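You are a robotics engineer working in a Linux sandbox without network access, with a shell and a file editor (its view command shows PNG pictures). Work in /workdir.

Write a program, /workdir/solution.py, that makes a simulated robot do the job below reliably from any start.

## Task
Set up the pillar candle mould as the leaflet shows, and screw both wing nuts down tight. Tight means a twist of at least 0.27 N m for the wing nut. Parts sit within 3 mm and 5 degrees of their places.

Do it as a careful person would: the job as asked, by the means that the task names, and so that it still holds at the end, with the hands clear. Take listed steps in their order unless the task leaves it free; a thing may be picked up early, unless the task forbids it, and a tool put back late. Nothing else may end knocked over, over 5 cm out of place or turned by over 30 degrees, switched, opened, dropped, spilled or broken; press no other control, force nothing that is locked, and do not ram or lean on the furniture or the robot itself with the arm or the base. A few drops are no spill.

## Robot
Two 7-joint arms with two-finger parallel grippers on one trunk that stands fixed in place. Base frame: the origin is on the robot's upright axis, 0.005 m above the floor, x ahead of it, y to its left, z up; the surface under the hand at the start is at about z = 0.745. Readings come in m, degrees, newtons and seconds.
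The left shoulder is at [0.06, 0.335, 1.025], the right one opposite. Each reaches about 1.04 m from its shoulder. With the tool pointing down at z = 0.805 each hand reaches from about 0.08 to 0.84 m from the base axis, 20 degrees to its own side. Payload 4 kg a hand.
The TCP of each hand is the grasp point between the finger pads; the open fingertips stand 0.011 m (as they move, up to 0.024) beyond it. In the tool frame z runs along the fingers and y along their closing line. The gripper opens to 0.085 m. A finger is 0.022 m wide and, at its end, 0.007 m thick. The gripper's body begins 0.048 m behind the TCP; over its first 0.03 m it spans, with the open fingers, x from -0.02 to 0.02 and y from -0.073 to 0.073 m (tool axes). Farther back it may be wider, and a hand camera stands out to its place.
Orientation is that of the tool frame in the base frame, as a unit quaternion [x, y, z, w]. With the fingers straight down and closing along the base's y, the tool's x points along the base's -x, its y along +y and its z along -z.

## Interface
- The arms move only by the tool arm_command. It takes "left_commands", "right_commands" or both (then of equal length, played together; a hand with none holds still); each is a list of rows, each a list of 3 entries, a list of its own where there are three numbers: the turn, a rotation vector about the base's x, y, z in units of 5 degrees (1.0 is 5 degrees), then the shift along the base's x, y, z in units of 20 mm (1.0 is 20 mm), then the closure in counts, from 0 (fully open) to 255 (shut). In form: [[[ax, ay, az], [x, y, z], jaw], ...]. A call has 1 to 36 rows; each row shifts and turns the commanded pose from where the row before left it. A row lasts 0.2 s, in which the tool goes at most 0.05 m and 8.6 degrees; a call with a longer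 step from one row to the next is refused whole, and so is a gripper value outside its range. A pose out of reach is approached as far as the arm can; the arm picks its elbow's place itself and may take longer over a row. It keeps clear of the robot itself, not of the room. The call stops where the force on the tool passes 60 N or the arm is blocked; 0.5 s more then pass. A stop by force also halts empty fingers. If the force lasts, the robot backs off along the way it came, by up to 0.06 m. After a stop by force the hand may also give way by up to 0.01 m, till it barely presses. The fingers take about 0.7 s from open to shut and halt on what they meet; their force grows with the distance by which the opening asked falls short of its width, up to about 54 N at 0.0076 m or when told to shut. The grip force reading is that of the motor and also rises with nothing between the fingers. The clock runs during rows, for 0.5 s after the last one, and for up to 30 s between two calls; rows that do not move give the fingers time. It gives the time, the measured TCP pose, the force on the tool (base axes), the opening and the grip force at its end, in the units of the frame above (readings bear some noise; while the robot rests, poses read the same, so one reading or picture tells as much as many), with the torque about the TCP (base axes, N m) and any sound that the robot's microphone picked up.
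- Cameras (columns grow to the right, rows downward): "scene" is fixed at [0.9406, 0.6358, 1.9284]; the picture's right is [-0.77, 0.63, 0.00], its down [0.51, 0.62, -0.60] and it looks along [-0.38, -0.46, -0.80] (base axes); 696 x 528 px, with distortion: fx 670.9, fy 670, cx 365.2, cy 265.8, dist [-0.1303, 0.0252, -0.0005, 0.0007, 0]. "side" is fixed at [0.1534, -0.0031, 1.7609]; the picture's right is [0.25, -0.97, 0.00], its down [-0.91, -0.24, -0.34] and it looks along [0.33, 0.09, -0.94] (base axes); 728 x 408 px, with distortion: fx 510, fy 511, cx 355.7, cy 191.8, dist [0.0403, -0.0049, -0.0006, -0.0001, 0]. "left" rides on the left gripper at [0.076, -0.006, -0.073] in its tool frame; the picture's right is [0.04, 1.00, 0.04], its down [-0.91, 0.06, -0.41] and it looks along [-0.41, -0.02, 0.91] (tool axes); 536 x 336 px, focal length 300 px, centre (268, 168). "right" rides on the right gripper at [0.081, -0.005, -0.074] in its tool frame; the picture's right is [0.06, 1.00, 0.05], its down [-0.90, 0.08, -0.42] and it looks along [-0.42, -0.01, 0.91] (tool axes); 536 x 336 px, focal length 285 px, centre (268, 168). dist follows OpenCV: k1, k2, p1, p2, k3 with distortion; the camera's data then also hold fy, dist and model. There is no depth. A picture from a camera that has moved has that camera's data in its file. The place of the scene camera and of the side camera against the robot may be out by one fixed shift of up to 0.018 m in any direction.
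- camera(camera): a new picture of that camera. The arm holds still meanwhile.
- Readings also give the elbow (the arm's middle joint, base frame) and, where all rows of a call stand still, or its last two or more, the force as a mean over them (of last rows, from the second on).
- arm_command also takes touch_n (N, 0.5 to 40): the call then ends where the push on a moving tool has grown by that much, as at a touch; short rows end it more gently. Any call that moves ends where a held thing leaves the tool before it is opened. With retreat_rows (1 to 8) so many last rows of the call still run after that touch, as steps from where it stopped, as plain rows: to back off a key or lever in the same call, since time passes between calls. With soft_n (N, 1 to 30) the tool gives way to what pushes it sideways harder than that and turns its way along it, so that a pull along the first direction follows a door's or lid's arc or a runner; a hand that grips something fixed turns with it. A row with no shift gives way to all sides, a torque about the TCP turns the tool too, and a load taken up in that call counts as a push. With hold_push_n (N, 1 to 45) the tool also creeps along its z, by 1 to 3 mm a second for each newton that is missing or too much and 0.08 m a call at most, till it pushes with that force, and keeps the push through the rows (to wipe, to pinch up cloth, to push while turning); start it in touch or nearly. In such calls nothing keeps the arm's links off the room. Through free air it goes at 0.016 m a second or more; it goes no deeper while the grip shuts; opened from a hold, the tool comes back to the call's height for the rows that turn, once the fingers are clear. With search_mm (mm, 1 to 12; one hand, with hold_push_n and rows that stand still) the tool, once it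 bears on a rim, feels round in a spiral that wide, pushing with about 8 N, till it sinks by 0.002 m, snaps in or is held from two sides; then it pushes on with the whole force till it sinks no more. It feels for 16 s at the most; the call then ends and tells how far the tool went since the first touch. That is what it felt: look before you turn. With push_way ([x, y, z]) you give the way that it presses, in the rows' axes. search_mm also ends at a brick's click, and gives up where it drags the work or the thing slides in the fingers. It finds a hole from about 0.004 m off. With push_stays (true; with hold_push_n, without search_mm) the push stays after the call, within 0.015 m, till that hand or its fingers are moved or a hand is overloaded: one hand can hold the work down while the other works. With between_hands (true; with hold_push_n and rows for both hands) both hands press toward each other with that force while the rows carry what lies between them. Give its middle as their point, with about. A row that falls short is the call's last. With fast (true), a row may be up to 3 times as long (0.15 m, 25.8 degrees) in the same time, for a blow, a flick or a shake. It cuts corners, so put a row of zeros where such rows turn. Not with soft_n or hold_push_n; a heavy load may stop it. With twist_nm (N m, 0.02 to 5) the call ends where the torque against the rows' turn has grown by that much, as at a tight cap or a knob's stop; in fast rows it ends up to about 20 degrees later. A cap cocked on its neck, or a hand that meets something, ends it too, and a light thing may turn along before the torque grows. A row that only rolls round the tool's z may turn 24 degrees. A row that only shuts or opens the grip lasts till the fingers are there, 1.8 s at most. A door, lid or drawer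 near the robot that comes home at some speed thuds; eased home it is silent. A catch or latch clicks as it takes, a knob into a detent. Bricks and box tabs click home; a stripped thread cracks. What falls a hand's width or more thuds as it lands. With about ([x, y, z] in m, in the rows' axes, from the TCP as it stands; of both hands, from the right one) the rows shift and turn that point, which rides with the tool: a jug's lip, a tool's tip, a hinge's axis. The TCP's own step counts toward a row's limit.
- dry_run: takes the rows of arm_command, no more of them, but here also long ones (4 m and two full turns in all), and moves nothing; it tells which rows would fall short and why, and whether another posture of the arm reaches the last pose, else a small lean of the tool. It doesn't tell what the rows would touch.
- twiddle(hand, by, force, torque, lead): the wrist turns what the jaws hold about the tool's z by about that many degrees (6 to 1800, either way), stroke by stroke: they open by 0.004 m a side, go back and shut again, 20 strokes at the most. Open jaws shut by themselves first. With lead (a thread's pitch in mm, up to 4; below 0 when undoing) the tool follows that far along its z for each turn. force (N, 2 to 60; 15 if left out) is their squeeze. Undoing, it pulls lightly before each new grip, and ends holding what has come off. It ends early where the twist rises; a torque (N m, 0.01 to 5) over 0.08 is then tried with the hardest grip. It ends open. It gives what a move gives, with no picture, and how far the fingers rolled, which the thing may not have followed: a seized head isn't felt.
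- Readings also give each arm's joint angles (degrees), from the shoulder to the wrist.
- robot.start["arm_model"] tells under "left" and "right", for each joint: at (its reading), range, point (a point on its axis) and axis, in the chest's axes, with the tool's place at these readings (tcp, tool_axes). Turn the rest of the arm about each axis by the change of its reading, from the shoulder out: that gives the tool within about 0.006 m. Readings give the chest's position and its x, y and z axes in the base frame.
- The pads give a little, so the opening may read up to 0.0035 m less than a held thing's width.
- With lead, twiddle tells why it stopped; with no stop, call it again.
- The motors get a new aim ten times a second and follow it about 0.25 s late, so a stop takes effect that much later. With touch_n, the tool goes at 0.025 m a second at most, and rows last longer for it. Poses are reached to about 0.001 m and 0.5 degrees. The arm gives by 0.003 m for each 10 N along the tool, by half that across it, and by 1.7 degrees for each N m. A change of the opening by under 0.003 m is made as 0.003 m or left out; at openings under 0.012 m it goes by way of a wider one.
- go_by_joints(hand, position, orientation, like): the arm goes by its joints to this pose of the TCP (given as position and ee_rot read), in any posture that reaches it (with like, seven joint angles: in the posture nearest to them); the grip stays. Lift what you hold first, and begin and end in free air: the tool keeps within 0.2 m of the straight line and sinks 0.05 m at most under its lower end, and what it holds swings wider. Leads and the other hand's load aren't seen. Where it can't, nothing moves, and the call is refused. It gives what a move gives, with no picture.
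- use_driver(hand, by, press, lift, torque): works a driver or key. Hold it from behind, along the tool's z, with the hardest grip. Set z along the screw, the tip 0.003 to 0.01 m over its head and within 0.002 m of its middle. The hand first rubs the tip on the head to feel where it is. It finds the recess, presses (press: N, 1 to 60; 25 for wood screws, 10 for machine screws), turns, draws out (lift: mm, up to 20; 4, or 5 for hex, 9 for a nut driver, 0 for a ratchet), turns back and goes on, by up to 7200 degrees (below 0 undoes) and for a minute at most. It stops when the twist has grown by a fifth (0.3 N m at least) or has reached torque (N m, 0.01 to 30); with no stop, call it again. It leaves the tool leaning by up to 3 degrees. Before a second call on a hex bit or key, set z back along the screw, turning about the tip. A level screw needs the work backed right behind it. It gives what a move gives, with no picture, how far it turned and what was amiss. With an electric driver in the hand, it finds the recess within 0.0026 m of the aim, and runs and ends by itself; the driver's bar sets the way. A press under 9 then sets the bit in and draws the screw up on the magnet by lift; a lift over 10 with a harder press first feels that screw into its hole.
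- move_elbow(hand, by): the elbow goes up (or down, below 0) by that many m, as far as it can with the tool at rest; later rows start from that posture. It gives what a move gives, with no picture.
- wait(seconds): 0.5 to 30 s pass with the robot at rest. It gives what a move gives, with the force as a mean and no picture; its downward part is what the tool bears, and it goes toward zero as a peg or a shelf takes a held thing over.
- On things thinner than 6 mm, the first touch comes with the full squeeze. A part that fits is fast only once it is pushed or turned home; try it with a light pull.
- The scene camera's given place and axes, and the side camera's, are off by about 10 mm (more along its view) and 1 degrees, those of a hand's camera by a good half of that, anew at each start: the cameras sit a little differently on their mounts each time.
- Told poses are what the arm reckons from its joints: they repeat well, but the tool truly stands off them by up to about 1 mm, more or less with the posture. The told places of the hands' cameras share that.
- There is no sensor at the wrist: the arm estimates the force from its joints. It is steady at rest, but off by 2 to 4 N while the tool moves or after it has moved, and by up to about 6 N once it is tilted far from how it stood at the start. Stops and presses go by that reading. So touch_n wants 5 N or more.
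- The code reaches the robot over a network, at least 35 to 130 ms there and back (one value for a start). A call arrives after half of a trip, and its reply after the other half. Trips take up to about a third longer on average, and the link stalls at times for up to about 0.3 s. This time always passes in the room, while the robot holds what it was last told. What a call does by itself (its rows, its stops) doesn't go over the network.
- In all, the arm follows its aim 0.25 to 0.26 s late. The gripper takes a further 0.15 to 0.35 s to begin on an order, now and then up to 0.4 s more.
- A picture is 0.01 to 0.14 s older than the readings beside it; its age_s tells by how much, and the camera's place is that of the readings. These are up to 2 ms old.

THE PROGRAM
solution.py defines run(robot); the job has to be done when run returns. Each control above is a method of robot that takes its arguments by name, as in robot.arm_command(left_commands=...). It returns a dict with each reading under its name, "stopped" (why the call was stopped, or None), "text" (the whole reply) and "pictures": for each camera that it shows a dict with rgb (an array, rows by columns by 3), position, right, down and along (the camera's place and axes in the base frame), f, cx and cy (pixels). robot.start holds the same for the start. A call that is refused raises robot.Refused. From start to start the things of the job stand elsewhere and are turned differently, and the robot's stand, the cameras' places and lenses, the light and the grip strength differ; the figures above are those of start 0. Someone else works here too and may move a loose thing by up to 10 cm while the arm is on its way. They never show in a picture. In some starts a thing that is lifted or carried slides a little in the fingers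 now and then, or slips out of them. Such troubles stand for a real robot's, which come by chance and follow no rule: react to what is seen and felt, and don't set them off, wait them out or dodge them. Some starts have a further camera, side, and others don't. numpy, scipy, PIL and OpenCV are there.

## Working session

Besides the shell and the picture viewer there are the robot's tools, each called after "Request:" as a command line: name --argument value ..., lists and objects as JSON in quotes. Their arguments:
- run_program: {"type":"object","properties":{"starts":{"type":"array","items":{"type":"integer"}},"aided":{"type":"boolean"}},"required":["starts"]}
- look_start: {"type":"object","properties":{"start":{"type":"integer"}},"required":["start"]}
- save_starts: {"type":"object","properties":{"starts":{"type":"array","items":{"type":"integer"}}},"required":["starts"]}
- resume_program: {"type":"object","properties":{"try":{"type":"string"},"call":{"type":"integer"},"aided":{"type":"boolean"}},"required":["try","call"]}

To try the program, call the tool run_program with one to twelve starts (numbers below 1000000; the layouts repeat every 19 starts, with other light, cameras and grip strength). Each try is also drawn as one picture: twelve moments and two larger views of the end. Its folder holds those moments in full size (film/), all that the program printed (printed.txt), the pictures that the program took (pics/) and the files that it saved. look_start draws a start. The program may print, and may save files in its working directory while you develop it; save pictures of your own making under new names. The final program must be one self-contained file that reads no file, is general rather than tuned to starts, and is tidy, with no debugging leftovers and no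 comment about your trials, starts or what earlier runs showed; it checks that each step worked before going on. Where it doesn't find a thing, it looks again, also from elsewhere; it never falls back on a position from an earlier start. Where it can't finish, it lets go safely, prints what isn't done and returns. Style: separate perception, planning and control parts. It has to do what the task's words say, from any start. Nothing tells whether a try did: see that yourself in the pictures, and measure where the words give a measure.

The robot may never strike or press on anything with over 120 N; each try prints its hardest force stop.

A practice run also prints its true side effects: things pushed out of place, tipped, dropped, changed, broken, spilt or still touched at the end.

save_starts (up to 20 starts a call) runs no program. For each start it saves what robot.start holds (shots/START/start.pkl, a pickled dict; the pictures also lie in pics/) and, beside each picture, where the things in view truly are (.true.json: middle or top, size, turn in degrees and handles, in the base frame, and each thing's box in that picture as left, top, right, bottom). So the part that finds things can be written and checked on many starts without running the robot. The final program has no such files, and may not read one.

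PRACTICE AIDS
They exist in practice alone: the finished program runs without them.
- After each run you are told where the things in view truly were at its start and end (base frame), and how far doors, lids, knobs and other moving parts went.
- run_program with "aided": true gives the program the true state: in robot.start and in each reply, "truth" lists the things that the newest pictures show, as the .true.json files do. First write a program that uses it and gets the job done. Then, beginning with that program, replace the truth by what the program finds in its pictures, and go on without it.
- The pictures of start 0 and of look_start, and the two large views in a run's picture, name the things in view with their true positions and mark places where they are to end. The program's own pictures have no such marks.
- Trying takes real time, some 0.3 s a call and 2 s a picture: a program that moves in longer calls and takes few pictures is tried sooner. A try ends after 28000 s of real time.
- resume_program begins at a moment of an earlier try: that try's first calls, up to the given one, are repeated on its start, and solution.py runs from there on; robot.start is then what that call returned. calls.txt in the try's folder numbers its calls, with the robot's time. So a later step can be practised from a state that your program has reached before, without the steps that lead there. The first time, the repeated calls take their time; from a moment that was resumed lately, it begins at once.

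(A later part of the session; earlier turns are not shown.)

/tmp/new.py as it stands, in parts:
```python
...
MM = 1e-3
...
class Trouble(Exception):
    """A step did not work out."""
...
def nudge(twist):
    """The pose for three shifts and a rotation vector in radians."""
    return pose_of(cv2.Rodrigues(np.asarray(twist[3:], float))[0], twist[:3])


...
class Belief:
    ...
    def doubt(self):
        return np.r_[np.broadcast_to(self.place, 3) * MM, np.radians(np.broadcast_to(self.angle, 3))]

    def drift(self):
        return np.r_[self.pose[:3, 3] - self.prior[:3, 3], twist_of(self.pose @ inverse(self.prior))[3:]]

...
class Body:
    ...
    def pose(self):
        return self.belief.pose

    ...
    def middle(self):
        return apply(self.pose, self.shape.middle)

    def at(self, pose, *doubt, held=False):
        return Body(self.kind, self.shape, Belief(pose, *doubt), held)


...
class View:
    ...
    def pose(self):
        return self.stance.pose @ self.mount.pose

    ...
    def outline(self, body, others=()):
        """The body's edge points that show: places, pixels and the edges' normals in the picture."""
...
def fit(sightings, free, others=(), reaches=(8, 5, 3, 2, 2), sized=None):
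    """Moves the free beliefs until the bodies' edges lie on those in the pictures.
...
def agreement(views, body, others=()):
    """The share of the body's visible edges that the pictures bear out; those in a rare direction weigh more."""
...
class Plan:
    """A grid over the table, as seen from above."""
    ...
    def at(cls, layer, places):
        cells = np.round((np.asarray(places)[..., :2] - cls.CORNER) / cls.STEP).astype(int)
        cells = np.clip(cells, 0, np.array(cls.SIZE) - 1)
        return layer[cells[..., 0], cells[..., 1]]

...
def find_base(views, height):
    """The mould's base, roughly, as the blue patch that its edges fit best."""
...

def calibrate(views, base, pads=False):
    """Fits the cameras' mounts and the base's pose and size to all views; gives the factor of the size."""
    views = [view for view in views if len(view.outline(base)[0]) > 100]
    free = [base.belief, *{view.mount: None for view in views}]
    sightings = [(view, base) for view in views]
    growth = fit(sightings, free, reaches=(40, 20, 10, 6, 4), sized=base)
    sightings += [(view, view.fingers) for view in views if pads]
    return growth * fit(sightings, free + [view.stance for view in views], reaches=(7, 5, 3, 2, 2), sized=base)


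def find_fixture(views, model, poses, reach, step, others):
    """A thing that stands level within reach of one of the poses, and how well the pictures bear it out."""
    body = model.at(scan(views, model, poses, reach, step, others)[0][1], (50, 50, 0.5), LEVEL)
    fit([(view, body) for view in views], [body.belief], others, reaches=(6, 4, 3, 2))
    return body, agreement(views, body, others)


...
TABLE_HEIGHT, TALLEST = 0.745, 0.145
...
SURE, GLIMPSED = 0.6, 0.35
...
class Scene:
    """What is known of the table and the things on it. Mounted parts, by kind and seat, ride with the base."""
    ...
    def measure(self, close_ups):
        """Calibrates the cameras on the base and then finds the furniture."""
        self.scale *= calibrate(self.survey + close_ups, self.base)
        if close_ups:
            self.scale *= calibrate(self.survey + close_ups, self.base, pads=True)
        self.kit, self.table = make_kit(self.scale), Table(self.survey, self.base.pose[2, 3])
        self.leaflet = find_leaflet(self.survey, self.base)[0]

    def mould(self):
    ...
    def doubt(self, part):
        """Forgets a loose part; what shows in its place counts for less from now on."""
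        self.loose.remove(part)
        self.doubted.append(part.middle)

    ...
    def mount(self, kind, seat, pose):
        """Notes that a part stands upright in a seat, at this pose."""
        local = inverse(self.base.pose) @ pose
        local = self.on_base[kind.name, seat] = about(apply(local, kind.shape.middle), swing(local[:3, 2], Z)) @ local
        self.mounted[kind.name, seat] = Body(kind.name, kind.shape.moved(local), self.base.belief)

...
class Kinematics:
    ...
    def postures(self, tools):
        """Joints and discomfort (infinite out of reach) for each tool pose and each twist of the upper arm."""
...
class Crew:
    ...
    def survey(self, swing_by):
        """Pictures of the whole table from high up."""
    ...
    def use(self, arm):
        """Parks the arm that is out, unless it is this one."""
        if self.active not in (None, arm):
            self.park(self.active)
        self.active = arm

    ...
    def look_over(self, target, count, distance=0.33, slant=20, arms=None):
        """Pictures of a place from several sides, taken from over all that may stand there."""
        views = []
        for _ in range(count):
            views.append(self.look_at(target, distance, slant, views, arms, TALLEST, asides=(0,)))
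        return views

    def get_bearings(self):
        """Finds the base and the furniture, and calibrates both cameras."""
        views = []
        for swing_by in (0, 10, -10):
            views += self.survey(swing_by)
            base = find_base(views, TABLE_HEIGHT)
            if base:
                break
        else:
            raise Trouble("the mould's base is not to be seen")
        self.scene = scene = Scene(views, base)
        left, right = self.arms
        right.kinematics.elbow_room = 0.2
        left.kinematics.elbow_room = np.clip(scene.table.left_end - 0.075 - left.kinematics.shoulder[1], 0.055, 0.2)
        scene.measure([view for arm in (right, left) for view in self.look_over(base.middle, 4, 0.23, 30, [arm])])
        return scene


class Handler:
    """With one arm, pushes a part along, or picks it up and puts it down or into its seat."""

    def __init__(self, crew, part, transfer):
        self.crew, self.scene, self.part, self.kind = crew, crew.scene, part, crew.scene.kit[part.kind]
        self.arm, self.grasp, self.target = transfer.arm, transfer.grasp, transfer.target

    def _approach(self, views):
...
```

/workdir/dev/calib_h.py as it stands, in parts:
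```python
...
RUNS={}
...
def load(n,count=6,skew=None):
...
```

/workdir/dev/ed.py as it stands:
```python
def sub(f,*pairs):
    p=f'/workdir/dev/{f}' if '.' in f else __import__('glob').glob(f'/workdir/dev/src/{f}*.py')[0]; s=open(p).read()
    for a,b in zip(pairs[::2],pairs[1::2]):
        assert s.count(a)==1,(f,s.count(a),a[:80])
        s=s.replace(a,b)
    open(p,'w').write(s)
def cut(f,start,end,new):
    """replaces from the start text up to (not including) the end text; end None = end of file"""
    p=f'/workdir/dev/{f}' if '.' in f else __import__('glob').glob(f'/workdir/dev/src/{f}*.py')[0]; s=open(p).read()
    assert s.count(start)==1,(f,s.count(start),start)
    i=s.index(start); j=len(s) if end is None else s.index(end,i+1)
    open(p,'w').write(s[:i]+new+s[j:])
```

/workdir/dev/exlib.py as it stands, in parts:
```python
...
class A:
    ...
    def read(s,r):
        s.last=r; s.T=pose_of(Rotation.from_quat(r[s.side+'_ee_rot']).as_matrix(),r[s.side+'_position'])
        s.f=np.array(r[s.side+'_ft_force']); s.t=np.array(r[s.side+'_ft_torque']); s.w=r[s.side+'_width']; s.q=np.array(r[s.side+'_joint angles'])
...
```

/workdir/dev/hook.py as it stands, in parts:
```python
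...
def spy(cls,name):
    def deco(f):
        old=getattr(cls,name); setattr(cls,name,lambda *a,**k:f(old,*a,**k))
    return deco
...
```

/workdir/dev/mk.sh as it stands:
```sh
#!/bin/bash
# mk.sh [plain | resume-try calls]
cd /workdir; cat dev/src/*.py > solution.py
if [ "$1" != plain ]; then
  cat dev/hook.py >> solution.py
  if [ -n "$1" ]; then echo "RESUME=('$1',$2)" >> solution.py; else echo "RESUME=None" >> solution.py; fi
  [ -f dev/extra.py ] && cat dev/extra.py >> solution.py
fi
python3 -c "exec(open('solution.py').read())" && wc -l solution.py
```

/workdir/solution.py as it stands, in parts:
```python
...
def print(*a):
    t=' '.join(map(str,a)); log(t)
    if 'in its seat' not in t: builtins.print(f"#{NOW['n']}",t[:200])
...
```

View /workdir/view/o165.png

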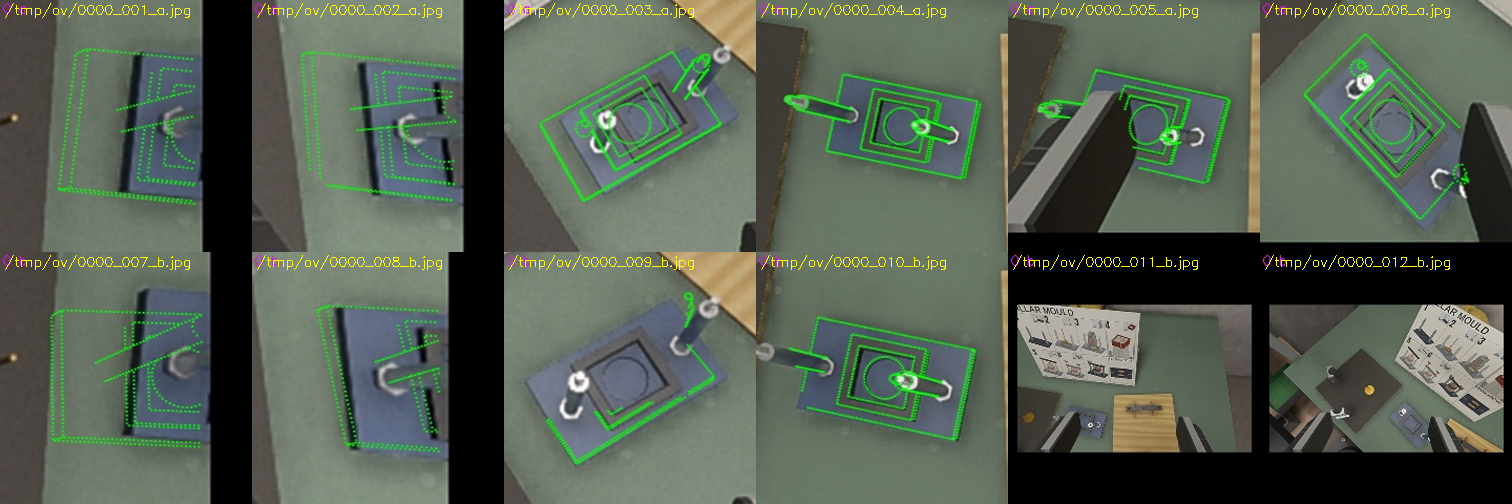

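```bash
cd /workdir; export OMP_NUM_THREADS=1 OPENBLAS_NUM_THREADS=1; cat > /tmp/e.py <<'EOF'
from ed import *
cut('d3','def calibrate(','def find_fixture(','''def makes_out(view, base):
    """Whether the view taken by itself clearly shows the base near its supposed place."""
    alone = base.at(base.pose, 30, 2)
    fit([(view, alone)], [alone.belief], reaches=(40, 10, 6, 3, 2))
    return len(view.outline(base)[0]) > 100 and agreement([view], alone) > 0.55


def calibrate(views, base, pads=False):
    """Fits the cameras' mounts and the base's pose and size to the views; gives the factor of the size."""
    views = [view for view in views if makes_out(view, base)]
    if len(views) < 2:
        raise Trouble("too few pictures show the mould's base")
    mounts = list({view.mount: None for view in views})
    free, sightings = [base.belief, *mounts], [(view, base) for view in views]
    growth = fit(sightings, free, reaches=(40, 20, 10, 6, 4), sized=base)
    sightings += [(view, view.fingers) for view in views if pads]
    growth *= fit(sightings, free + [view.stance for view in views], reaches=(7, 5, 3, 2, 2), sized=base)
    if agreement(views, base) < 0.55 or any(abs(mount.drift() / mount.doubt()).max() > 5 for mount in mounts):
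        raise Trouble("the pictures of the mould's base do not agree")
    return growth


''')
EOF
cd dev; PYTHONPATH=. python3 /tmp/e.py; cd ..; dev/mk.sh; grep -n "class Trouble" dev/src/*.py; cat > dev/calibbench.py <<'EOF'
exec(open('/workdir/dev/calib_h.py').read())
res=[]
for n in RUNS:
    rng=np.random.default_rng(n)
    for k in range(3):
        skew={s:nudge(rng.normal(size=6)*np.r_[[.004]*3,[.008]*3]) for s in ('left','right')} if k else None
        views,M=load(n,6,skew); base=find_base(views,TABLE_HEIGHT)
        if not base: print(n,k,'no base'); continue
        used=''.join('01'[bool(makes_out(v,base))] for v in views) if 'makes_out' in G else ''
        try: g=calibrate(views,base)
        except Trouble as e: print(n,k,used,e,flush=True); continue
        a=[agreement([v],base) for v in views if len(v.outline(base)[0])>250]; d=max(abs(m.drift()/m.doubt()).max() for m in M.values())
        res.append((n,k,g,base.pose[2,3],min(a),agreement(views,base),d,used.count('1')))
        if min(a)<.5: print(n,k,used,np.round(a,2).tolist(),round(g,2),round(base.pose[2,3],3),round(d,1),flush=True)
np.set_printoptions(precision=3); r=np.array(res); print(len(r)); print(np.percentile(r[:,2:],[0,1,50,99,100],axis=0)); print(np.percentile(r[r[:,1]==0,2:],[0,100],axis=0))
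EOF
cp solution.py /tmp/new.py; (SOL=dev/final_v4.py timeout 3000 python3 dev/calibbench.py > /tmp/cb_old.txt 2>&1 &) ; SOL=/tmp/new.py timeout 3000 python3 dev/calibbench.py > /tmp/cb_new.txt 2>&1; tail -n 25 /tmp/cb_old.txt /tmp/cb_new.txt
```

```text
2581 solution.py
dev/src/a_geometry.py:27:class Trouble(Exception):
==> /tmp/cb_old.txt <==
113 2  [0.85, 0.69, 0.77, 0.48, 0.46] 0.94 0.745 1.3
120 2  [0.78, 0.5, 0.84, 0.71] 0.92 0.765 1.7
125 1  [0.85, 0.78, 0.76, 0.47, 0.67] 0.98 0.75 1.2
128 0  [0.81, 0.45, 0.79, 0.88, 0.87, 0.74] 1.02 0.746 1.3
128 1  [0.82, 0.48, 0.8, 0.88, 0.87, 0.74] 1.02 0.745 1.5
128 2  [0.81, 0.45, 0.78, 0.88, 0.85, 0.75] 1.02 0.746 1.3
133 0  [0.81, 0.85, 0.71, 0.75, 0.64, 0.44] 0.96 0.748 1.7
133 1  [0.81, 0.83, 0.71, 0.75, 0.64, 0.43] 0.96 0.749 2.3
133 2  [0.81, 0.83, 0.72, 0.75, 0.55, 0.43] 0.96 0.75 1.7
143 1  [0.81, 0.27, 0.79, 0.82, 0.75] 1.02 0.756 1.5
153 0  [0.77, 0.77, 0.57, 0.77, 0.44] 0.98 0.747 1.6
153 1  [0.77, 0.76, 0.57, 0.75, 0.44] 0.97 0.748 1.2
153 2  [0.76, 0.57, 0.75, 0.42] 0.98 0.747 1.7
158 1  [0.8, 0.21, 0.66, 0.81, 0.78, 0.72] 0.93 0.753 1.9
165 0  [0.29, 0.11, 0.12, 0.16, 0.1] 0.9 0.653 4.9
165 1  [0.32, 0.14, 0.1, 0.14, 0.16] 1.01 0.682 5.1
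166 0  [0.81, 0.82, 0.5, 0.87, 0.84, 0.76] 1.02 0.746 1.2
402
[[0.901 0.653 0.096 0.15  0.42  0.   ]
 [0.912 0.692 0.206 0.617 0.551 0.   ]
 [0.966 0.752 0.65  0.763 1.218 0.   ]
 [1.029 0.766 0.793 0.835 4.523 0.   ]
 [1.031 0.771 0.813 0.846 6.592 0.   ]]
[[0.901 0.653 0.104 0.15  0.42  0.   ]
 [1.03  0.77  0.813 0.846 4.919 0.   ]]

==> /tmp/cb_new.txt <==
133 1 111110 [0.82, 0.84, 0.72, 0.75, 0.81, 0.19] 0.95 0.756 1.9
133 2 111110 [0.81, 0.84, 0.72, 0.76, 0.75, 0.3] 0.94 0.76 1.6
134 1 110111 [0.72, 0.43, 0.8, 0.72, 0.59] 0.96 0.76 1.1
137 1 111101 [0.84, 0.62, 0.85, 0.42, 0.66] 1.02 0.763 2.0
143 1 101101 [0.81, 0.27, 0.79, 0.82, 0.75] 1.02 0.756 1.5
148 1 111110 [0.84, 0.74, 0.8, 0.24] 1.02 0.759 1.7
151 0 110101 [0.84, 0.41, 0.81, 0.54, 0.6] 0.93 0.753 1.1
151 1 100101 [0.84, 0.36, 0.81, 0.5, 0.63] 0.95 0.745 1.2
151 2 100101 [0.84, 0.42, 0.82, 0.49, 0.6] 0.93 0.752 1.1
153 0 110110 [0.77, 0.77, 0.48, 0.75, 0.43] 0.98 0.742 1.4
153 1 110110 [0.77, 0.52, 0.75, 0.4] 0.98 0.744 1.2
153 2 111110 [0.77, 0.75, 0.57, 0.75, 0.24] 0.98 0.745 1.6
158 1 101111 [0.8, 0.21, 0.66, 0.81, 0.78, 0.72] 0.93 0.753 1.9
166 0 110111 [0.81, 0.78, 0.46, 0.87, 0.85, 0.76] 1.02 0.745 1.2
166 1 110111 [0.81, 0.81, 0.43, 0.87, 0.83, 0.76] 1.02 0.742 1.2
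166 2 110111 [0.81, 0.81, 0.33, 0.87, 0.85, 0.75] 1.03 0.739 1.8
167 1 100111 [0.78, 0.41, 0.83, 0.59, 0.69] 1.01 0.763 1.9
402
[[0.91  0.733 0.073 0.543 0.335 2.   ]
 [0.913 0.739 0.136 0.601 0.484 3.   ]
 [0.966 0.752 0.656 0.763 1.16  5.   ]
 [1.028 0.767 0.794 0.835 2.305 6.   ]
 [1.031 0.773 0.813 0.846 2.432 6.   ]]
[[0.911 0.733 0.083 0.551 0.335 2.   ]
 [1.03  0.773 0.813 0.846 1.937 6.   ]]
```

```bash
cd /workdir; awk '$3 ~ /^000/ || $3 ~ /000$/ || /Trouble|too few|agree|no base/' /tmp/cb_new.txt; echo; python3 - <<'EOF'
import re
for f in ('/tmp/cb_old.txt','/tmp/cb_new.txt'):
    print(f)
    for l in open(f):
        m=re.match(r'\d+ \d \d* ?\[(.*)\]',l)
        if m and min(map(float,m[1].split(',')))<.17: print(l.strip())
EOF
```

```text
/tmp/cb_old.txt
37 1  [0.86, 0.71, 0.8, 0.14, 0.74] 0.94 0.754 1.7
79 1  [0.25, 0.6, 0.14, 0.27] 1.0 0.663 6.6
165 0  [0.29, 0.11, 0.12, 0.16, 0.1] 0.9 0.653 4.9
165 1  [0.32, 0.14, 0.1, 0.14, 0.16] 1.01 0.682 5.1
/tmp/cb_new.txt
37 1 101111 [0.86, 0.71, 0.8, 0.14, 0.74] 0.94 0.754 1.7
25 2 101111 [0.81, 0.15, 0.55, 0.81, 0.82, 0.56] 0.93 0.752 1.0
65 1 001110 [0.82, 0.78, 0.69, 0.14] 0.97 0.764 1.7
120 0 100111 [0.82, 0.08, 0.52, 0.82, 0.81, 0.71] 0.93 0.751 1.5
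120 1 100111 [0.83, 0.07, 0.33, 0.82, 0.81, 0.71] 0.93 0.757 1.4
120 2 100111 [0.82, 0.11, 0.49, 0.83, 0.8, 0.71] 0.93 0.754 1.7
```

```bash
cd /workdir; export OMP_NUM_THREADS=1 OPENBLAS_NUM_THREADS=1; cat > /tmp/e.py <<'EOF'
from ed import *
cut('d3','def makes_out(','def find_fixture(','''def makes_out(view, base):
    """Whether the view taken by itself clearly shows the base near its supposed place."""
    alone = base.at(base.pose, 30, 2)
    fit([(view, alone)], [alone.belief], reaches=(40, 10, 6, 3, 2))
    return agreement([view], alone) > 0.55


def calibrate(views, base, pads=False):
    """Fits the cameras' mounts and the base's pose and size to the views; gives the factor of the size."""
    views = [view for view in views if len(view.outline(base)[0]) > 100]
    clear, mounts = [view for view in views if makes_out(view, base)], list({view.mount: None for view in views})
    if len(clear) < 2:
        raise Trouble("too few pictures show the mould's base")
    free = [base.belief, *mounts]
    growth = fit([(view, base) for view in clear], free, reaches=(40, 20, 10, 6, 4), sized=base)
    sightings = [(view, base) for view in views] + [(view, view.fingers) for view in views if pads]
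    growth *= fit(sightings, free + [view.stance for view in views], reaches=(7, 5, 3, 2, 2), sized=base)
    if agreement(clear, base) < 0.55 or any(abs(mount.drift() / mount.doubt()).max() > 5 for mount in mounts):
        raise Trouble("the pictures of the mould's base do not agree")
    return growth


''')
cut('h1','    def get_bearings(self):',None,'''    def get_bearings(self):
        """Finds the base and the furniture and calibrates both cameras, if need be from other postures."""
        for swing_by in (0, 10, -10, 5):
            try:
                return self._measure(self.survey(swing_by))
            except Trouble as trouble:
                print(f"Setback: {trouble}.")
                self.use(None)
                for arm in self.arms:
                    arm.mount.pose = arm.mount.prior
        raise Trouble("the mould's base can't be located")

    def _measure(self, views):
        base = find_base(views, TABLE_HEIGHT)
        if not base:
            raise Trouble("the mould's base is not to be seen")
        self.scene = scene = Scene(views, base)
        left, right = self.arms
        right.kinematics.elbow_room = 0.2
        left.kinematics.elbow_room = np.clip(scene.table.left_end - 0.075 - left.kinematics.shoulder[1], 0.055, 0.2)
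        scene.measure([view for arm in (right, left) for view in self.look_over(base.middle, 4, 0.23, 30, [arm])])
        return scene


''')
sub('d4','''            self.scale *= calibrate(self.survey + close_ups, self.base, pads=True)
''','''            self.scale *= calibrate(self.survey + close_ups, self.base, pads=True)
        if any(agreement([view], self.base) < GLIMPSED for view in close_ups):
            raise Trouble("the mould's base has not stayed in its place")
''')
EOF
cd dev; PYTHONPATH=. python3 /tmp/e.py; cd ..; dev/mk.sh; cat > dev/calibbench2.py <<'EOF'
exec(open('/workdir/dev/calib_h.py').read())
res=[]
for n in RUNS:
    views,M=load(n,14); base=find_base(views[:6],TABLE_HEIGHT)
    try: g=calibrate(views[:6],base); p=base.pose; used=sum(bool(makes_out(v,base)) for v in views[6:]); g*=calibrate(views,base)
    except Trouble as e: print(n,e,flush=True); continue
    a=[agreement([v],base) for v in views[6:]]; d=max(abs(m.drift()/m.doubt()).max() for m in M.values())
    if min(a)<.5 or used<6: print(n,used,np.round(a,2).tolist(),round(g,2),round(base.pose[2,3],3),round(d,1),flush=True)
    else: res.append((g,base.pose[2,3],*(p-base.pose)[:3,3]/MM,min(a),d,used))
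np.set_printoptions(precision=3); r=np.array(res); print(len(r)); print(np.percentile(r,[0,1,50,99,100],axis=0))
EOF
cp solution.py /tmp/new.py; export SOL=/tmp/new.py; python3 dev/calibbench2.py > /tmp/cb2.txt 2>&1 & python3 dev/calibbench.py > /tmp/cb_new.txt 2>&1; wait; grep -c . /tmp/cb_new.txt; grep -E "too few|agree|no base" /tmp/cb_new.txt; tail -n 8 /tmp/cb_new.txt; cat /tmp/cb2.txt
```

```text
2589 solution.py
Still running in the background as job /tmp/bash_jobs.1000/143470d8c95e (pid 18668).
```

```bash
cat /tmp/bash_jobs.1000/143470d8c95e/stdout
```

```text
2589 solution.py
51
402
[[0.91  0.733 0.136 0.617 0.449 3.   ]
 [0.914 0.739 0.229 0.636 0.566 3.   ]
 [0.966 0.752 0.656 0.764 1.206 6.   ]
 [1.029 0.766 0.794 0.835 2.314 6.   ]
 [1.031 0.771 0.813 0.846 2.432 6.   ]]
[[0.914 0.733 0.229 0.617 0.449 3.   ]
 [1.03  0.766 0.813 0.846 1.924 6.   ]]
165 6 [0.83, 0.85, 0.8, 0.79, 0.77, 0.81, 0.08, 0.05] 0.95 0.758 0.9
133
[[  0.917   0.742  -5.835  -6.749 -10.456   0.634   0.506   8.   ]
 [  0.917   0.742  -4.037  -4.599  -4.874   0.66    0.584   8.   ]
 [  0.966   0.75   -0.395   0.065   1.018   0.775   1.164   8.   ]
 [  1.025   0.759   5.189   5.639   6.882   0.842   2.268   8.   ]
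 [  1.025   0.76    8.512   8.031   7.73    0.849   2.935   8.   ]]
```

```bash
cd /workdir; export OMP_NUM_THREADS=1 OPENBLAS_NUM_THREADS=1; cat > dev/furnbench.py <<'EOF'
exec(open('/workdir/dev/calib_h.py').read())
out=[]
for n in list(RUNS)[int(sys.argv[1])::2]:
    views,M=load(n,6); s=Scene(views,find_base(views,TABLE_HEIGHT))
    out.append((n,agreement(views,s.leaflet,[s.base]),*s.leaflet.pose[:2,3]/MM,s.table.left_end/MM,len(s.table.boards),*np.ravel(sorted((b.middle[1]/MM,b.middle[0]/MM,b.shape.radius/MM) for b in (s.table.boards*2)[:2])),s.table.top.sum()*Plan.STEP**2))
pickle.dump(out,open(f'/tmp/furn{sys.argv[1]}.pkl','wb'))
EOF
export SOL=/tmp/new.py; python3 dev/furnbench.py 0 & python3 dev/furnbench.py 1; wait; python3 - <<'EOF'
import pickle,numpy as np
np.set_printoptions(precision=2,suppress=True,linewidth=200)
r=np.array(pickle.load(open('/tmp/furn0.pkl','rb'))+pickle.load(open('/tmp/furn1.pkl','rb')))
print('leaflet agreement',np.percentile(r[:,1],[0,2,50,100]),'boards',np.unique(r[:,5],return_counts=True))
D=np.array([x[2:]-np.median(r[r[:,0]%19==x[0]%19][:,2:],axis=0) for x in r]); print(abs(D).max(0))
for x,d in zip(r,D):
    if abs(d).max()>20: print(int(x[0]),round(x[1],2),d)
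EOF
cat > dev/extra.py <<'EOF'
@spy(Scene,'measure')
def _(old,s,close):
    old(s,close)
    if close and 'once' not in NOW: NOW['once']=1; raise Trouble('test of the retry')
EOF
dev/mk.sh; rm dev/extra.py
```

```text
leaflet agreement [0.53 0.56 0.67 0.83] boards (array([2.]), array([134]))
[10.44 12.48 16.    0.   14.13  9.23  3.82  8.67 10.88  3.1   0.01]
2593 solution.py
```

Request:
run_program --starts '[165]' --aided true

```text
start 165: the program ran to its end; ended at 997 s after 659 calls; force stops 0; side effects: none; picture: runs/054_start165/film.png
truly, at the start (base frame, m): mould base middle [0.524, -0.129, 0.821], turned -99.0 degrees; wick pin middle [0.53, 0.095, 0.826], turned 24.0 degrees; mould half middle [0.482, 0.238, 0.817], turned 143.0 degrees; mould half middle [0.391, 0.107, 0.817], turned -132.0 degrees; clamp band middle [0.391, -0.379, 0.78], turned -65.0 degrees; top bar middle [0.587, -0.368, 0.782], turned -86.0 degrees; wing nut middle [0.382, -0.286, 0.776], turned 63.0 degrees; wing nut middle [0.484, -0.526, 0.765], turned 173.0 degrees; mould clamp board middle [0.507, -0.374, 0.768], turned -86.0 degrees; mould half board middle [0.514, 0.143, 0.764], turned -97.0 degrees; mould leaflet middle [0.795, -0.123, 0.891], turned -94.0 degrees
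truly, at the end (base frame, m): mould base middle [0.523, -0.129, 0.821], turned -98.0 degrees; wick pin middle [0.523, -0.129, 0.823], turned 15.0 degrees; mould half middle [0.525, -0.115, 0.818], turned 82.0 degrees; mould half middle [0.521, -0.142, 0.818], turned -98.0 degrees; clamp band middle [0.523, -0.128, 0.824], turned 82.0 degrees; top bar middle [0.523, -0.129, 0.871], turned -99.0 degrees; wing nut middle [0.514, -0.187, 0.886], turned -61.0 degrees; wing nut middle [0.532, -0.07, 0.886], turned 131.0 degrees; black bag middle [0.257, 0.709, 0.957], its own corners [[0.116, 0.52, 0.957], [0.378, 0.507, 0.96], [0.398, 0.906, 0.957], [0.135, 0.919, 0.957]], 100% lying open
#52 Setback: test of the retry.
#484 A wing nut is tight.
#654 A wing nut is tight.
#659 The mould is set up and both wing nuts are tight.
```

```bash
cd /workdir; dev/mk.sh plain; cp solution.py dev/final_v5.py; awk 'length>120' solution.py; grep -n -i "hook\|truth\|pickle\|open(" solution.py
```

```text
2477 solution.py
```

Request:
run_program --starts '[170,171,172,173,174,175,176,177,178,179,180,181]'

```text
start 170: the program ran to its end; ended at 1058 s after 699 calls; force stops 0; side effects: none; picture: runs/055_start170/film.png
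truly, at the start (base frame, m): mould base middle [0.525, -0.014, 0.81], turned 53.0 degrees; wick pin middle [0.403, 0.179, 0.816], turned -38.0 degrees; mould half middle [0.438, 0.329, 0.807], turned 116.0 degrees; mould half middle [0.565, 0.189, 0.807], turned -168.0 degrees; clamp band middle [0.445, -0.448, 0.767], turned -23.0 degrees; top bar middle [0.645, -0.313, 0.774], turned -91.0 degrees; wing nut middle [0.518, -0.443, 0.757], turned -81.0 degrees; wing nut middle [0.549, -0.333, 0.766], turned -171.0 degrees; mould clamp board middle [0.559, -0.311, 0.759], turned -91.0 degrees; mould leaflet middle [0.815, -0.025, 0.881], turned -84.0 degrees; mould half board middle [0.5, 0.29, 0.754], turned -92.0 degrees
truly, at the end (base frame, m): mould base middle [0.524, -0.014, 0.81], turned 54.0 degrees; wick pin middle [0.524, -0.014, 0.812], turned -32.0 degrees; mould half middle [0.516, -0.024, 0.807], turned -126.0 degrees; mould half middle [0.532, -0.003, 0.807], turned 54.0 degrees; clamp band middle [0.524, -0.013, 0.813], turned 53.0 degrees; top bar middle [0.524, -0.014, 0.859], turned -126.0 degrees; wing nut middle [0.559, 0.033, 0.874], turned -93.0 degrees; wing nut middle [0.489, -0.061, 0.874], turned -97.0 degrees
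A pin is in its seat.
A half is in its seat.
A half is in its seat.
A band is in its seat.
A bar is in its seat.
A wing nut is tight.
A wing nut is tight.
The mould is set up and both wing nuts are tight.

start 171: the program ran to its end; ended at 1099 s after 678 calls; force stops 0; side effects: none; picture: runs/055_start171/film.png
truly, at the start (base frame, m): mould base middle [0.547, -0.068, 0.808], turned 105.0 degrees; wick pin middle [0.474, 0.194, 0.813], turned -152.0 degrees; mould half middle [0.492, 0.377, 0.804], turned 47.0 degrees; mould half middle [0.557, 0.354, 0.804], turned -4.0 degrees; clamp band middle [0.49, -0.258, 0.767], turned 121.0 degrees; top bar middle [0.698, -0.285, 0.77], turned 48.0 degrees; wing nut middle [0.535, -0.187, 0.762], turned -172.0 degrees; wing nut middle [0.627, -0.182, 0.762], turned 124.0 degrees; mould clamp board middle [0.612, -0.299, 0.755], turned -88.0 degrees; mould half board middle [0.59, 0.278, 0.751], turned -94.0 degrees
truly, at the end (base frame, m): mould base middle [0.537, -0.072, 0.808], turned 106.0 degrees; wick pin middle [0.537, -0.072, 0.809], turned -165.0 degrees; mould half middle [0.541, -0.085, 0.804], turned -74.0 degrees; mould half middle [0.533, -0.059, 0.804], turned 106.0 degrees; clamp band middle [0.537, -0.071, 0.81], turned -74.0 degrees; top bar middle [0.537, -0.071, 0.857], turned 106.0 degrees; wing nut middle [0.52, -0.015, 0.872], turned -103.0 degrees; wing nut middle [0.553, -0.129, 0.872], turned 63.0 degrees
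A pin is in its seat.
A half is in its seat.
A half is in its seat.
A band is in its seat.
A bar is in its seat.
A wing nut is tight.
A wing nut is tight.
The mould is set up and both wing nuts are tight.

start 172: the program ran to its end; ended at 1193 s after 780 calls; force stops 0; side effects: none; picture: runs/055_start172/film.png
truly, at the start (base frame, m): mould base middle [0.517, -0.042, 0.814], turned -172.0 degrees; wick pin middle [0.644, 0.299, 0.818], turned 12.0 degrees; mould half middle [0.42, 0.143, 0.81], turned 108.0 degrees; mould half middle [0.646, 0.2, 0.81], turned 118.0 degrees; clamp band middle [0.376, -0.263, 0.773], turned -147.0 degrees; top bar middle [0.575, -0.351, 0.775], turned -85.0 degrees; wing nut middle [0.501, -0.445, 0.768], turned 140.0 degrees; wing nut middle [0.441, -0.384, 0.768], turned -98.0 degrees; mould clamp board middle [0.49, -0.358, 0.76], turned -85.0 degrees; mould half board middle [0.551, 0.225, 0.756], turned -107.0 degrees; mould leaflet middle [0.782, -0.105, 0.883], turned -96.0 degrees
truly, at the end (base frame, m): mould base middle [0.517, -0.043, 0.814], turned -172.0 degrees; mould half middle [0.53, -0.04, 0.811], turned 8.0 degrees; mould half middle [0.503, -0.044, 0.811], turned -172.0 degrees; clamp band middle [0.516, -0.042, 0.817], turned -172.0 degrees; top bar middle [0.517, -0.042, 0.864], turned -172.0 degrees; wing nut middle [0.577, -0.034, 0.88], turned -14.0 degrees; wing nut middle [0.457, -0.051, 0.88], turned 170.0 degrees
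Setback: the fingers did not get the pin.
Setback: the part left the fingers.
A pin is in its seat.
A half is in its seat.
Setback: the fingers did not get the half.
A half is in its seat.
A band is in its seat.
A bar is in its seat.
A wing nut is tight.
Setback: there is no clear way.
Setback: there is no clear way.
A wing nut is tight.
The mould is set up and both wing nuts are tight.

start 173: the program ran to its end; ended at 1106 s after 709 calls; force stops 0; side effects: none; picture: runs/055_start173/film.png
truly, at the start (base frame, m): mould base middle [0.551, 0.136, 0.812], turned -145.0 degrees; wick pin middle [0.53, 0.468, 0.816], turned 166.0 degrees; mould half middle [0.392, 0.373, 0.807], turned 97.0 degrees; mould half middle [0.542, 0.336, 0.807], turned 140.0 degrees; clamp band middle [0.446, -0.133, 0.77], turned 146.0 degrees; top bar middle [0.627, -0.139, 0.772], turned -90.0 degrees; wing nut middle [0.455, -0.25, 0.765], turned -106.0 degrees; wing nut middle [0.534, -0.252, 0.765], turned 70.0 degrees; mould clamp board middle [0.546, -0.139, 0.758], turned -90.0 degrees; mould half board middle [0.48, 0.449, 0.753], turned -84.0 degrees; mould leaflet middle [0.783, 0.179, 0.881], turned -83.0 degrees
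truly, at the end (base frame, m): mould base middle [0.547, 0.141, 0.812], turned -140.0 degrees; wick pin middle [0.547, 0.141, 0.813], turned 129.0 degrees; mould half middle [0.537, 0.132, 0.808], turned -140.0 degrees; mould half middle [0.558, 0.15, 0.808], turned 40.0 degrees; clamp band middle [0.548, 0.141, 0.814], turned -140.0 degrees; top bar middle [0.548, 0.141, 0.862], turned -139.0 degrees; wing nut middle [0.593, 0.18, 0.877], turned 8.0 degrees; wing nut middle [0.502, 0.102, 0.877], turned 62.0 degrees
A pin is in its seat.
A half is in its seat.
A half is in its seat.
A band is in its seat.
A bar is in its seat.
A wing nut is tight.
A wing nut is tight.
The mould is set up and both wing nuts are tight.

start 174: the program ran to its end; ended at 1188 s after 765 calls; force stops 0; side effects: none; picture: runs/055_start174/film.png
truly, at the start (base frame, m): mould base middle [0.544, -0.131, 0.819], turned 72.0 degrees; wick pin middle [0.659, 0.142, 0.824], turned 87.0 degrees; mould half middle [0.533, 0.188, 0.815], turned 35.0 degrees; mould half middle [0.501, 0.105, 0.815], turned -120.0 degrees; clamp band middle [0.417, -0.278, 0.779], turned 124.0 degrees; top bar middle [0.579, -0.395, 0.782], turned 42.0 degrees; wing nut middle [0.632, -0.434, 0.774], turned 94.0 degrees; wing nut middle [0.515, -0.395, 0.774], turned -23.0 degrees; mould clamp board middle [0.512, -0.379, 0.767], turned -108.0 degrees; mould half board middle [0.566, 0.188, 0.762], turned -110.0 degrees
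truly, at the end (base frame, m): mould base middle [0.545, -0.131, 0.819], turned 71.0 degrees; wick pin middle [0.545, -0.131, 0.82], turned 51.0 degrees; mould half middle [0.55, -0.119, 0.816], turned 71.0 degrees; mould half middle [0.541, -0.144, 0.816], turned -109.0 degrees; clamp band middle [0.546, -0.132, 0.821], turned -108.0 degrees; top bar middle [0.545, -0.132, 0.868], turned 71.0 degrees; wing nut middle [0.526, -0.187, 0.883], turned -52.0 degrees; wing nut middle [0.564, -0.076, 0.883], turned 64.0 degrees
A pin is in its seat.
Setback: the part left the fingers.
Setback: the half is sliding out of the fingers.
A half is in its seat.
A half is in its seat.
A band is in its seat.
A bar is in its seat.
A wing nut is tight.
A wing nut is tight.
The mould is set up and both wing nuts are tight.

start 175: the program ran to its end; ended at 1158 s after 707 calls; force stops 0; side effects: none; picture: runs/055_start175/film.png
truly, at the start (base frame, m): mould base middle [0.464, -0.015, 0.824], turned -151.0 degrees; wick pin middle [0.542, 0.374, 0.829], turned -9.0 degrees; mould half middle [0.417, 0.239, 0.819], turned 13.0 degrees; mould half middle [0.432, 0.408, 0.819], turned 145.0 degrees; clamp band middle [0.441, -0.267, 0.78], turned 76.0 degrees; top bar middle [0.559, -0.299, 0.78], turned -157.0 degrees; wing nut middle [0.362, -0.29, 0.775], turned 82.0 degrees; wing nut middle [0.604, -0.343, 0.771], turned 27.0 degrees; mould half board middle [0.519, 0.282, 0.763], turned -94.0 degrees; mould clamp board middle [0.48, -0.267, 0.767], turned -105.0 degrees; mould leaflet middle [0.787, -0.017, 0.89], turned -96.0 degrees
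truly, at the end (base frame, m): mould base middle [0.464, -0.014, 0.824], turned -151.0 degrees; wick pin middle [0.464, -0.014, 0.826], turned -70.0 degrees; mould half middle [0.477, -0.007, 0.821], turned 29.0 degrees; mould half middle [0.452, -0.021, 0.821], turned -151.0 degrees; clamp band middle [0.463, -0.014, 0.827], turned 29.0 degrees; top bar middle [0.464, -0.014, 0.877], turned -151.0 degrees; wing nut middle [0.519, 0.017, 0.893], turned -60.0 degrees; wing nut middle [0.408, -0.045, 0.893], turned 125.0 degrees; mould clamp board middle [0.48, -0.267, 0.767], turned -105.0 degrees
A pin is in its seat.
A half is in its seat.
A half is in its seat.
A band is in its seat.
A bar is in its seat.
A wing nut is tight.
A wing nut is tight.
The mould is set up and both wing nuts are tight.

start 176: the program ran to its end; ended at 1206 s after 740 calls; force stops 0; side effects: none; picture: runs/055_start176/film.png
truly, at the start (base frame, m): mould base middle [0.64, 0.13, 0.805], turned 149.0 degrees; wick pin middle [0.462, 0.272, 0.81], turned 93.0 degrees; mould half middle [0.57, 0.487, 0.802], turned -93.0 degrees; mould half middle [0.503, 0.374, 0.802], turned -168.0 degrees; clamp band middle [0.466, -0.118, 0.765], turned -22.0 degrees; top bar middle [0.68, -0.136, 0.768], turned -94.0 degrees; wing nut middle [0.637, -0.256, 0.761], turned -5.0 degrees; wing nut middle [0.576, -0.118, 0.761], turned -130.0 degrees; mould clamp board middle [0.601, -0.13, 0.753], turned -94.0 degrees; mould half board middle [0.54, 0.401, 0.749], turned -80.0 degrees
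truly, at the end (base frame, m): mould base middle [0.629, 0.137, 0.805], turned 147.0 degrees; wick pin middle [0.629, 0.137, 0.807], turned 78.0 degrees; mould half middle [0.64, 0.13, 0.802], turned -33.0 degrees; mould half middle [0.618, 0.145, 0.802], turned 147.0 degrees; clamp band middle [0.63, 0.137, 0.808], turned -33.0 degrees; top bar middle [0.63, 0.137, 0.854], turned -33.0 degrees; wing nut middle [0.678, 0.106, 0.869], turned -20.0 degrees; wing nut middle [0.58, 0.169, 0.869], turned 157.0 degrees
A pin is in its seat.
A half is in its seat.
A half is in its seat.
A band is in its seat.
A bar is in its seat.
A wing nut is tight.
A wing nut is tight.
The mould is set up and both wing nuts are tight.

start 177: the program ran to its end; ended at 1058 s after 702 calls; force stops 0; side effects: none; picture: runs/055_start177/film.png
truly, at the start (base frame, m): mould base middle [0.492, 0.053, 0.814], turned 114.0 degrees; wick pin middle [0.383, 0.384, 0.818], turned -74.0 degrees; mould half middle [0.4, 0.226, 0.81], turned 104.0 degrees; mould half middle [0.516, 0.202, 0.81], turned -116.0 degrees; clamp band middle [0.476, -0.378, 0.773], turned -90.0 degrees; top bar middle [0.611, -0.253, 0.775], turned -73.0 degrees; wing nut middle [0.574, -0.382, 0.769], turned 103.0 degrees; wing nut middle [0.512, -0.147, 0.767], turned 150.0 degrees; mould clamp board middle [0.544, -0.275, 0.761], turned -80.0 degrees; mould half board middle [0.494, 0.329, 0.758], turned -79.0 degrees; mould leaflet middle [0.793, 0.038, 0.885], turned -84.0 degrees
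truly, at the end (base frame, m): mould base middle [0.491, 0.054, 0.814], turned 89.0 degrees; wick pin middle [0.491, 0.054, 0.815], turned -122.0 degrees; mould half middle [0.491, 0.067, 0.81], turned 89.0 degrees; mould half middle [0.49, 0.04, 0.81], turned -91.0 degrees; clamp band middle [0.491, 0.054, 0.816], turned -91.0 degrees; top bar middle [0.491, 0.053, 0.862], turned -91.0 degrees; wing nut middle [0.492, 0.112, 0.877], turned -177.0 degrees; wing nut middle [0.49, -0.004, 0.877], turned 105.0 degrees
A pin is in its seat.
A half is in its seat.
A half is in its seat.
A band is in its seat.
A bar is in its seat.
A wing nut is tight.
A wing nut is tight.
The mould is set up and both wing nuts are tight.

start 178: the program ran to its end; ended at 1774 s after 1070 calls; force stops 0; side effects: none; picture: runs/055_start178/film.png
truly, at the start (base frame, m): mould base middle [0.608, -0.101, 0.808], turned 161.0 degrees; wick pin middle [0.683, 0.164, 0.813], turned -101.0 degrees; mould half middle [0.531, 0.287, 0.804], turned -38.0 degrees; mould half middle [0.61, 0.024, 0.759], turned -7.0 degrees; clamp band middle [0.486, -0.426, 0.768], turned 35.0 degrees; top bar middle [0.626, -0.369, 0.771], turned -91.0 degrees; wing nut middle [0.599, -0.225, 0.754], turned 50.0 degrees; wing nut middle [0.401, -0.43, 0.754], turned 79.0 degrees; mould clamp board middle [0.549, -0.367, 0.756], turned -91.0 degrees; mould half board middle [0.603, 0.239, 0.751], turned -98.0 degrees
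truly, at the end (base frame, m): mould base middle [0.6, -0.103, 0.808], turned 157.0 degrees; wick pin middle [0.6, -0.103, 0.809], turned -161.0 degrees; mould half middle [0.613, -0.109, 0.805], turned -23.0 degrees; mould half middle [0.588, -0.098, 0.805], turned 157.0 degrees; clamp band middle [0.601, -0.104, 0.81], turned -23.0 degrees; top bar middle [0.601, -0.103, 0.857], turned 157.0 degrees; wing nut middle [0.546, -0.08, 0.872], turned 3.0 degrees; wing nut middle [0.655, -0.126, 0.872], turned -118.0 degrees
Setback: the part left the fingers.
A pin is in its seat.
A half is in its seat.
Setback: the part left the fingers.
Setback: there is no clear way.
Setback: there is no clear way.
Setback: there is no clear way.
Setback: the part left the fingers.
A half is in its seat.
Setback: the band is not where it was thought to be.
A band is in its seat.
A bar is in its seat.
A wing nut is tight.
Setback: the nut is not where it was thought to be.
Setback: the fingers did not get the nut.
A wing nut is tight.
The mould is set up and both wing nuts are tight.

start 179: the program ran to its end; ended at 1005 s after 658 calls; force stops 0; side effects: none; picture: runs/055_start179/film.png
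truly, at the start (base frame, m): mould base middle [0.518, -0.137, 0.822], turned 160.0 degrees; wick pin middle [0.557, 0.172, 0.827], turned 50.0 degrees; mould half middle [0.565, 0.061, 0.818], turned -48.0 degrees; mould half middle [0.432, 0.245, 0.818], turned -98.0 degrees; clamp band middle [0.352, -0.443, 0.781], turned 147.0 degrees; top bar middle [0.559, -0.368, 0.784], turned 86.0 degrees; wing nut middle [0.443, -0.288, 0.776], turned -143.0 degrees; wing nut middle [0.424, -0.411, 0.776], turned -134.0 degrees; mould clamp board middle [0.47, -0.393, 0.768], turned -72.0 degrees; mould half board middle [0.464, 0.148, 0.764], turned -82.0 degrees
truly, at the end (base frame, m): mould base middle [0.519, -0.138, 0.822], turned 160.0 degrees; wick pin middle [0.519, -0.138, 0.824], turned 29.0 degrees; mould half middle [0.532, -0.142, 0.819], turned -20.0 degrees; mould half middle [0.506, -0.133, 0.819], turned 160.0 degrees; clamp band middle [0.519, -0.137, 0.825], turned 160.0 degrees; top bar middle [0.518, -0.137, 0.873], turned -20.0 degrees; wing nut middle [0.575, -0.159, 0.888], turned -109.0 degrees; wing nut middle [0.462, -0.117, 0.888], turned -105.0 degrees; black bag middle [0.188, 0.714, 0.957], its own corners [[0.053, 0.52, 0.957], [0.316, 0.516, 0.959], [0.323, 0.916, 0.956], [0.059, 0.92, 0.956]], 100% lying open; mould clamp board middle [0.47, -0.393, 0.768], turned -72.0 degrees
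A pin is in its seat.
A half is in its seat.
A half is in its seat.
A band is in its seat.
A bar is in its seat.
A wing nut is tight.
A wing nut is tight.
The mould is set up and both wing nuts are tight.

start 180: the program ran to its end; ended at 1127 s after 688 calls; force stops 0; side effects: none; picture: runs/055_start180/film.png
truly, at the start (base frame, m): mould base middle [0.577, 0.153, 0.808], turned -164.0 degrees; wick pin middle [0.412, 0.509, 0.814], turned 102.0 degrees; mould half middle [0.517, 0.48, 0.806], turned -84.0 degrees; mould half middle [0.578, 0.329, 0.806], turned -119.0 degrees; clamp band middle [0.453, -0.232, 0.77], turned 61.0 degrees; top bar middle [0.681, -0.182, 0.773], turned -76.0 degrees; wing nut middle [0.474, -0.161, 0.765], turned 169.0 degrees; wing nut middle [0.574, -0.162, 0.766], turned 99.0 degrees; mould half board middle [0.532, 0.434, 0.754], turned -97.0 degrees; mould clamp board middle [0.598, -0.202, 0.758], turned -76.0 degrees
truly, at the end (base frame, m): mould base middle [0.577, 0.153, 0.808], turned -164.0 degrees; mould half middle [0.59, 0.156, 0.805], turned 16.0 degrees; mould half middle [0.565, 0.149, 0.805], turned -164.0 degrees; clamp band middle [0.578, 0.152, 0.811], turned -164.0 degrees; top bar middle [0.577, 0.153, 0.856], turned -164.0 degrees; wing nut middle [0.522, 0.137, 0.871], turned 142.0 degrees; wing nut middle [0.632, 0.169, 0.871], turned 89.0 degrees
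A pin is in its seat.
A half is in its seat.
A half is in its seat.
A band is in its seat.
A bar is in its seat.
A wing nut is tight.
A wing nut is tight.
The mould is set up and both wing nuts are tight.

start 181: the program ran to its end; ended at 1040 s after 670 calls; force stops 0; side effects: none; picture: runs/055_start181/film.png
truly, at the start (base frame, m): mould base middle [0.441, -0.042, 0.815], turned -100.0 degrees; wick pin middle [0.396, 0.144, 0.82], turned -162.0 degrees; mould half middle [0.521, 0.188, 0.81], turned -33.0 degrees; mould half middle [0.568, 0.321, 0.81], turned 44.0 degrees; clamp band middle [0.396, -0.226, 0.769], turned 133.0 degrees; top bar middle [0.5, -0.344, 0.769], turned 24.0 degrees; wing nut middle [0.433, -0.47, 0.764], turned -2.0 degrees; wing nut middle [0.518, -0.239, 0.763], turned -88.0 degrees; mould clamp board middle [0.43, -0.355, 0.757], turned -99.0 degrees; mould leaflet middle [0.716, -0.101, 0.881], turned -92.0 degrees; mould half board middle [0.472, 0.221, 0.754], turned -105.0 degrees
truly, at the end (base frame, m): mould base middle [0.437, -0.043, 0.815], turned -101.0 degrees; wick pin middle [0.437, -0.042, 0.817], turned -172.0 degrees; mould half middle [0.44, -0.028, 0.812], turned 79.0 degrees; mould half middle [0.434, -0.056, 0.812], turned -101.0 degrees; clamp band middle [0.437, -0.042, 0.818], turned -101.0 degrees; top bar middle [0.437, -0.042, 0.868], turned 79.0 degrees; wing nut middle [0.449, 0.02, 0.884], turned 65.0 degrees; wing nut middle [0.425, -0.105, 0.884], turned 147.0 degrees; mould clamp board middle [0.43, -0.355, 0.757], turned -99.0 degrees
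A pin is in its seat.
A half is in its seat.
A half is in its seat.
A band is in its seat.
A bar is in its seat.
A wing nut is tight.
A wing nut is tight.
The mould is set up and both wing nuts are tight.
```

```bash
cd /workdir; cat > /tmp/pick.py <<'EOF'
import glob,json,numpy as np,os,cv2
def pics(run): return sorted(glob.glob(f'runs/{run}/pics/*t.json'),key=lambda f:int(os.path.basename(f).split('_')[0]))
tiles=[]
for run,p in (('055_start172',(0.517,-0.042,0.868)),('055_start180',(0.577,0.153,0.86))):
    good=[]
    for f in pics(run):
        c=json.load(open(f)); d=np.array(p)-c['position']; z=d@c['along']; u,v=c['cx']+c['f']*(d@c['right'])/z,c['cy']+c['f']*(d@c['down'])/z
        if .14<z<.3 and 90<u<446 and 70<v<215: good.append((f,u,v,z,c['f']))
    for f,u,v,z,F in good[-4:]:
        k=300/(0.1*F/z); im=cv2.warpAffine(cv2.imread(f[:-4]+'png'),np.array([[k,0,150-k*u],[0,k,150-k*v]]),(300,300),flags=cv2.INTER_CUBIC); cv2.putText(im,run[-3:]+' '+os.path.basename(f)[:-5],(3,14),0,.5,(0,255,255)); tiles.append(im)
cv2.imwrite('view/pins.png',np.vstack([np.hstack(tiles[:4]),np.hstack(tiles[4:])]))
EOF
python3 /tmp/pick.py; awk '/camera/{if ($1-p>14) print "calls",p"-"$1, "at",$2; p=$1} END{print "last",p,$1,$2}' runs/055_start177/calls.txt; ls runs/055_start177/pics/*.png | xargs -n1 basename | sort -n | tail -42 | tr '\n' ' '
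```

```text
calls 405-436 at 668.3
calls 474-489 at 761.8
calls 637-657 at 1006.6
calls 657-677 at 1027.7
last 677 701 1058.2
341_right.png 351_right.png 360_right.png 369_right.png 379_right.png 388_right.png 398_right.png 407_right.png 417_right.png 426_right.png 438_right.png 450_right.png 482_right.png 486_right.png 494_left.png 504_left.png 513_left.png 516_left.png 522_left.png 538_left.png 545_left.png 556_left.png 561_left.png 564_left.png 568_left.png 578_left.png 583_left.png 586_left.png 590_left.png 597_left.png 606_left.png 615_left.png 625_left.png 634_left.png 643_left.png 653_left.png 662_left.png 671_left.png 680_left.png 692_left.png 712_left.png 733_left.png 
```

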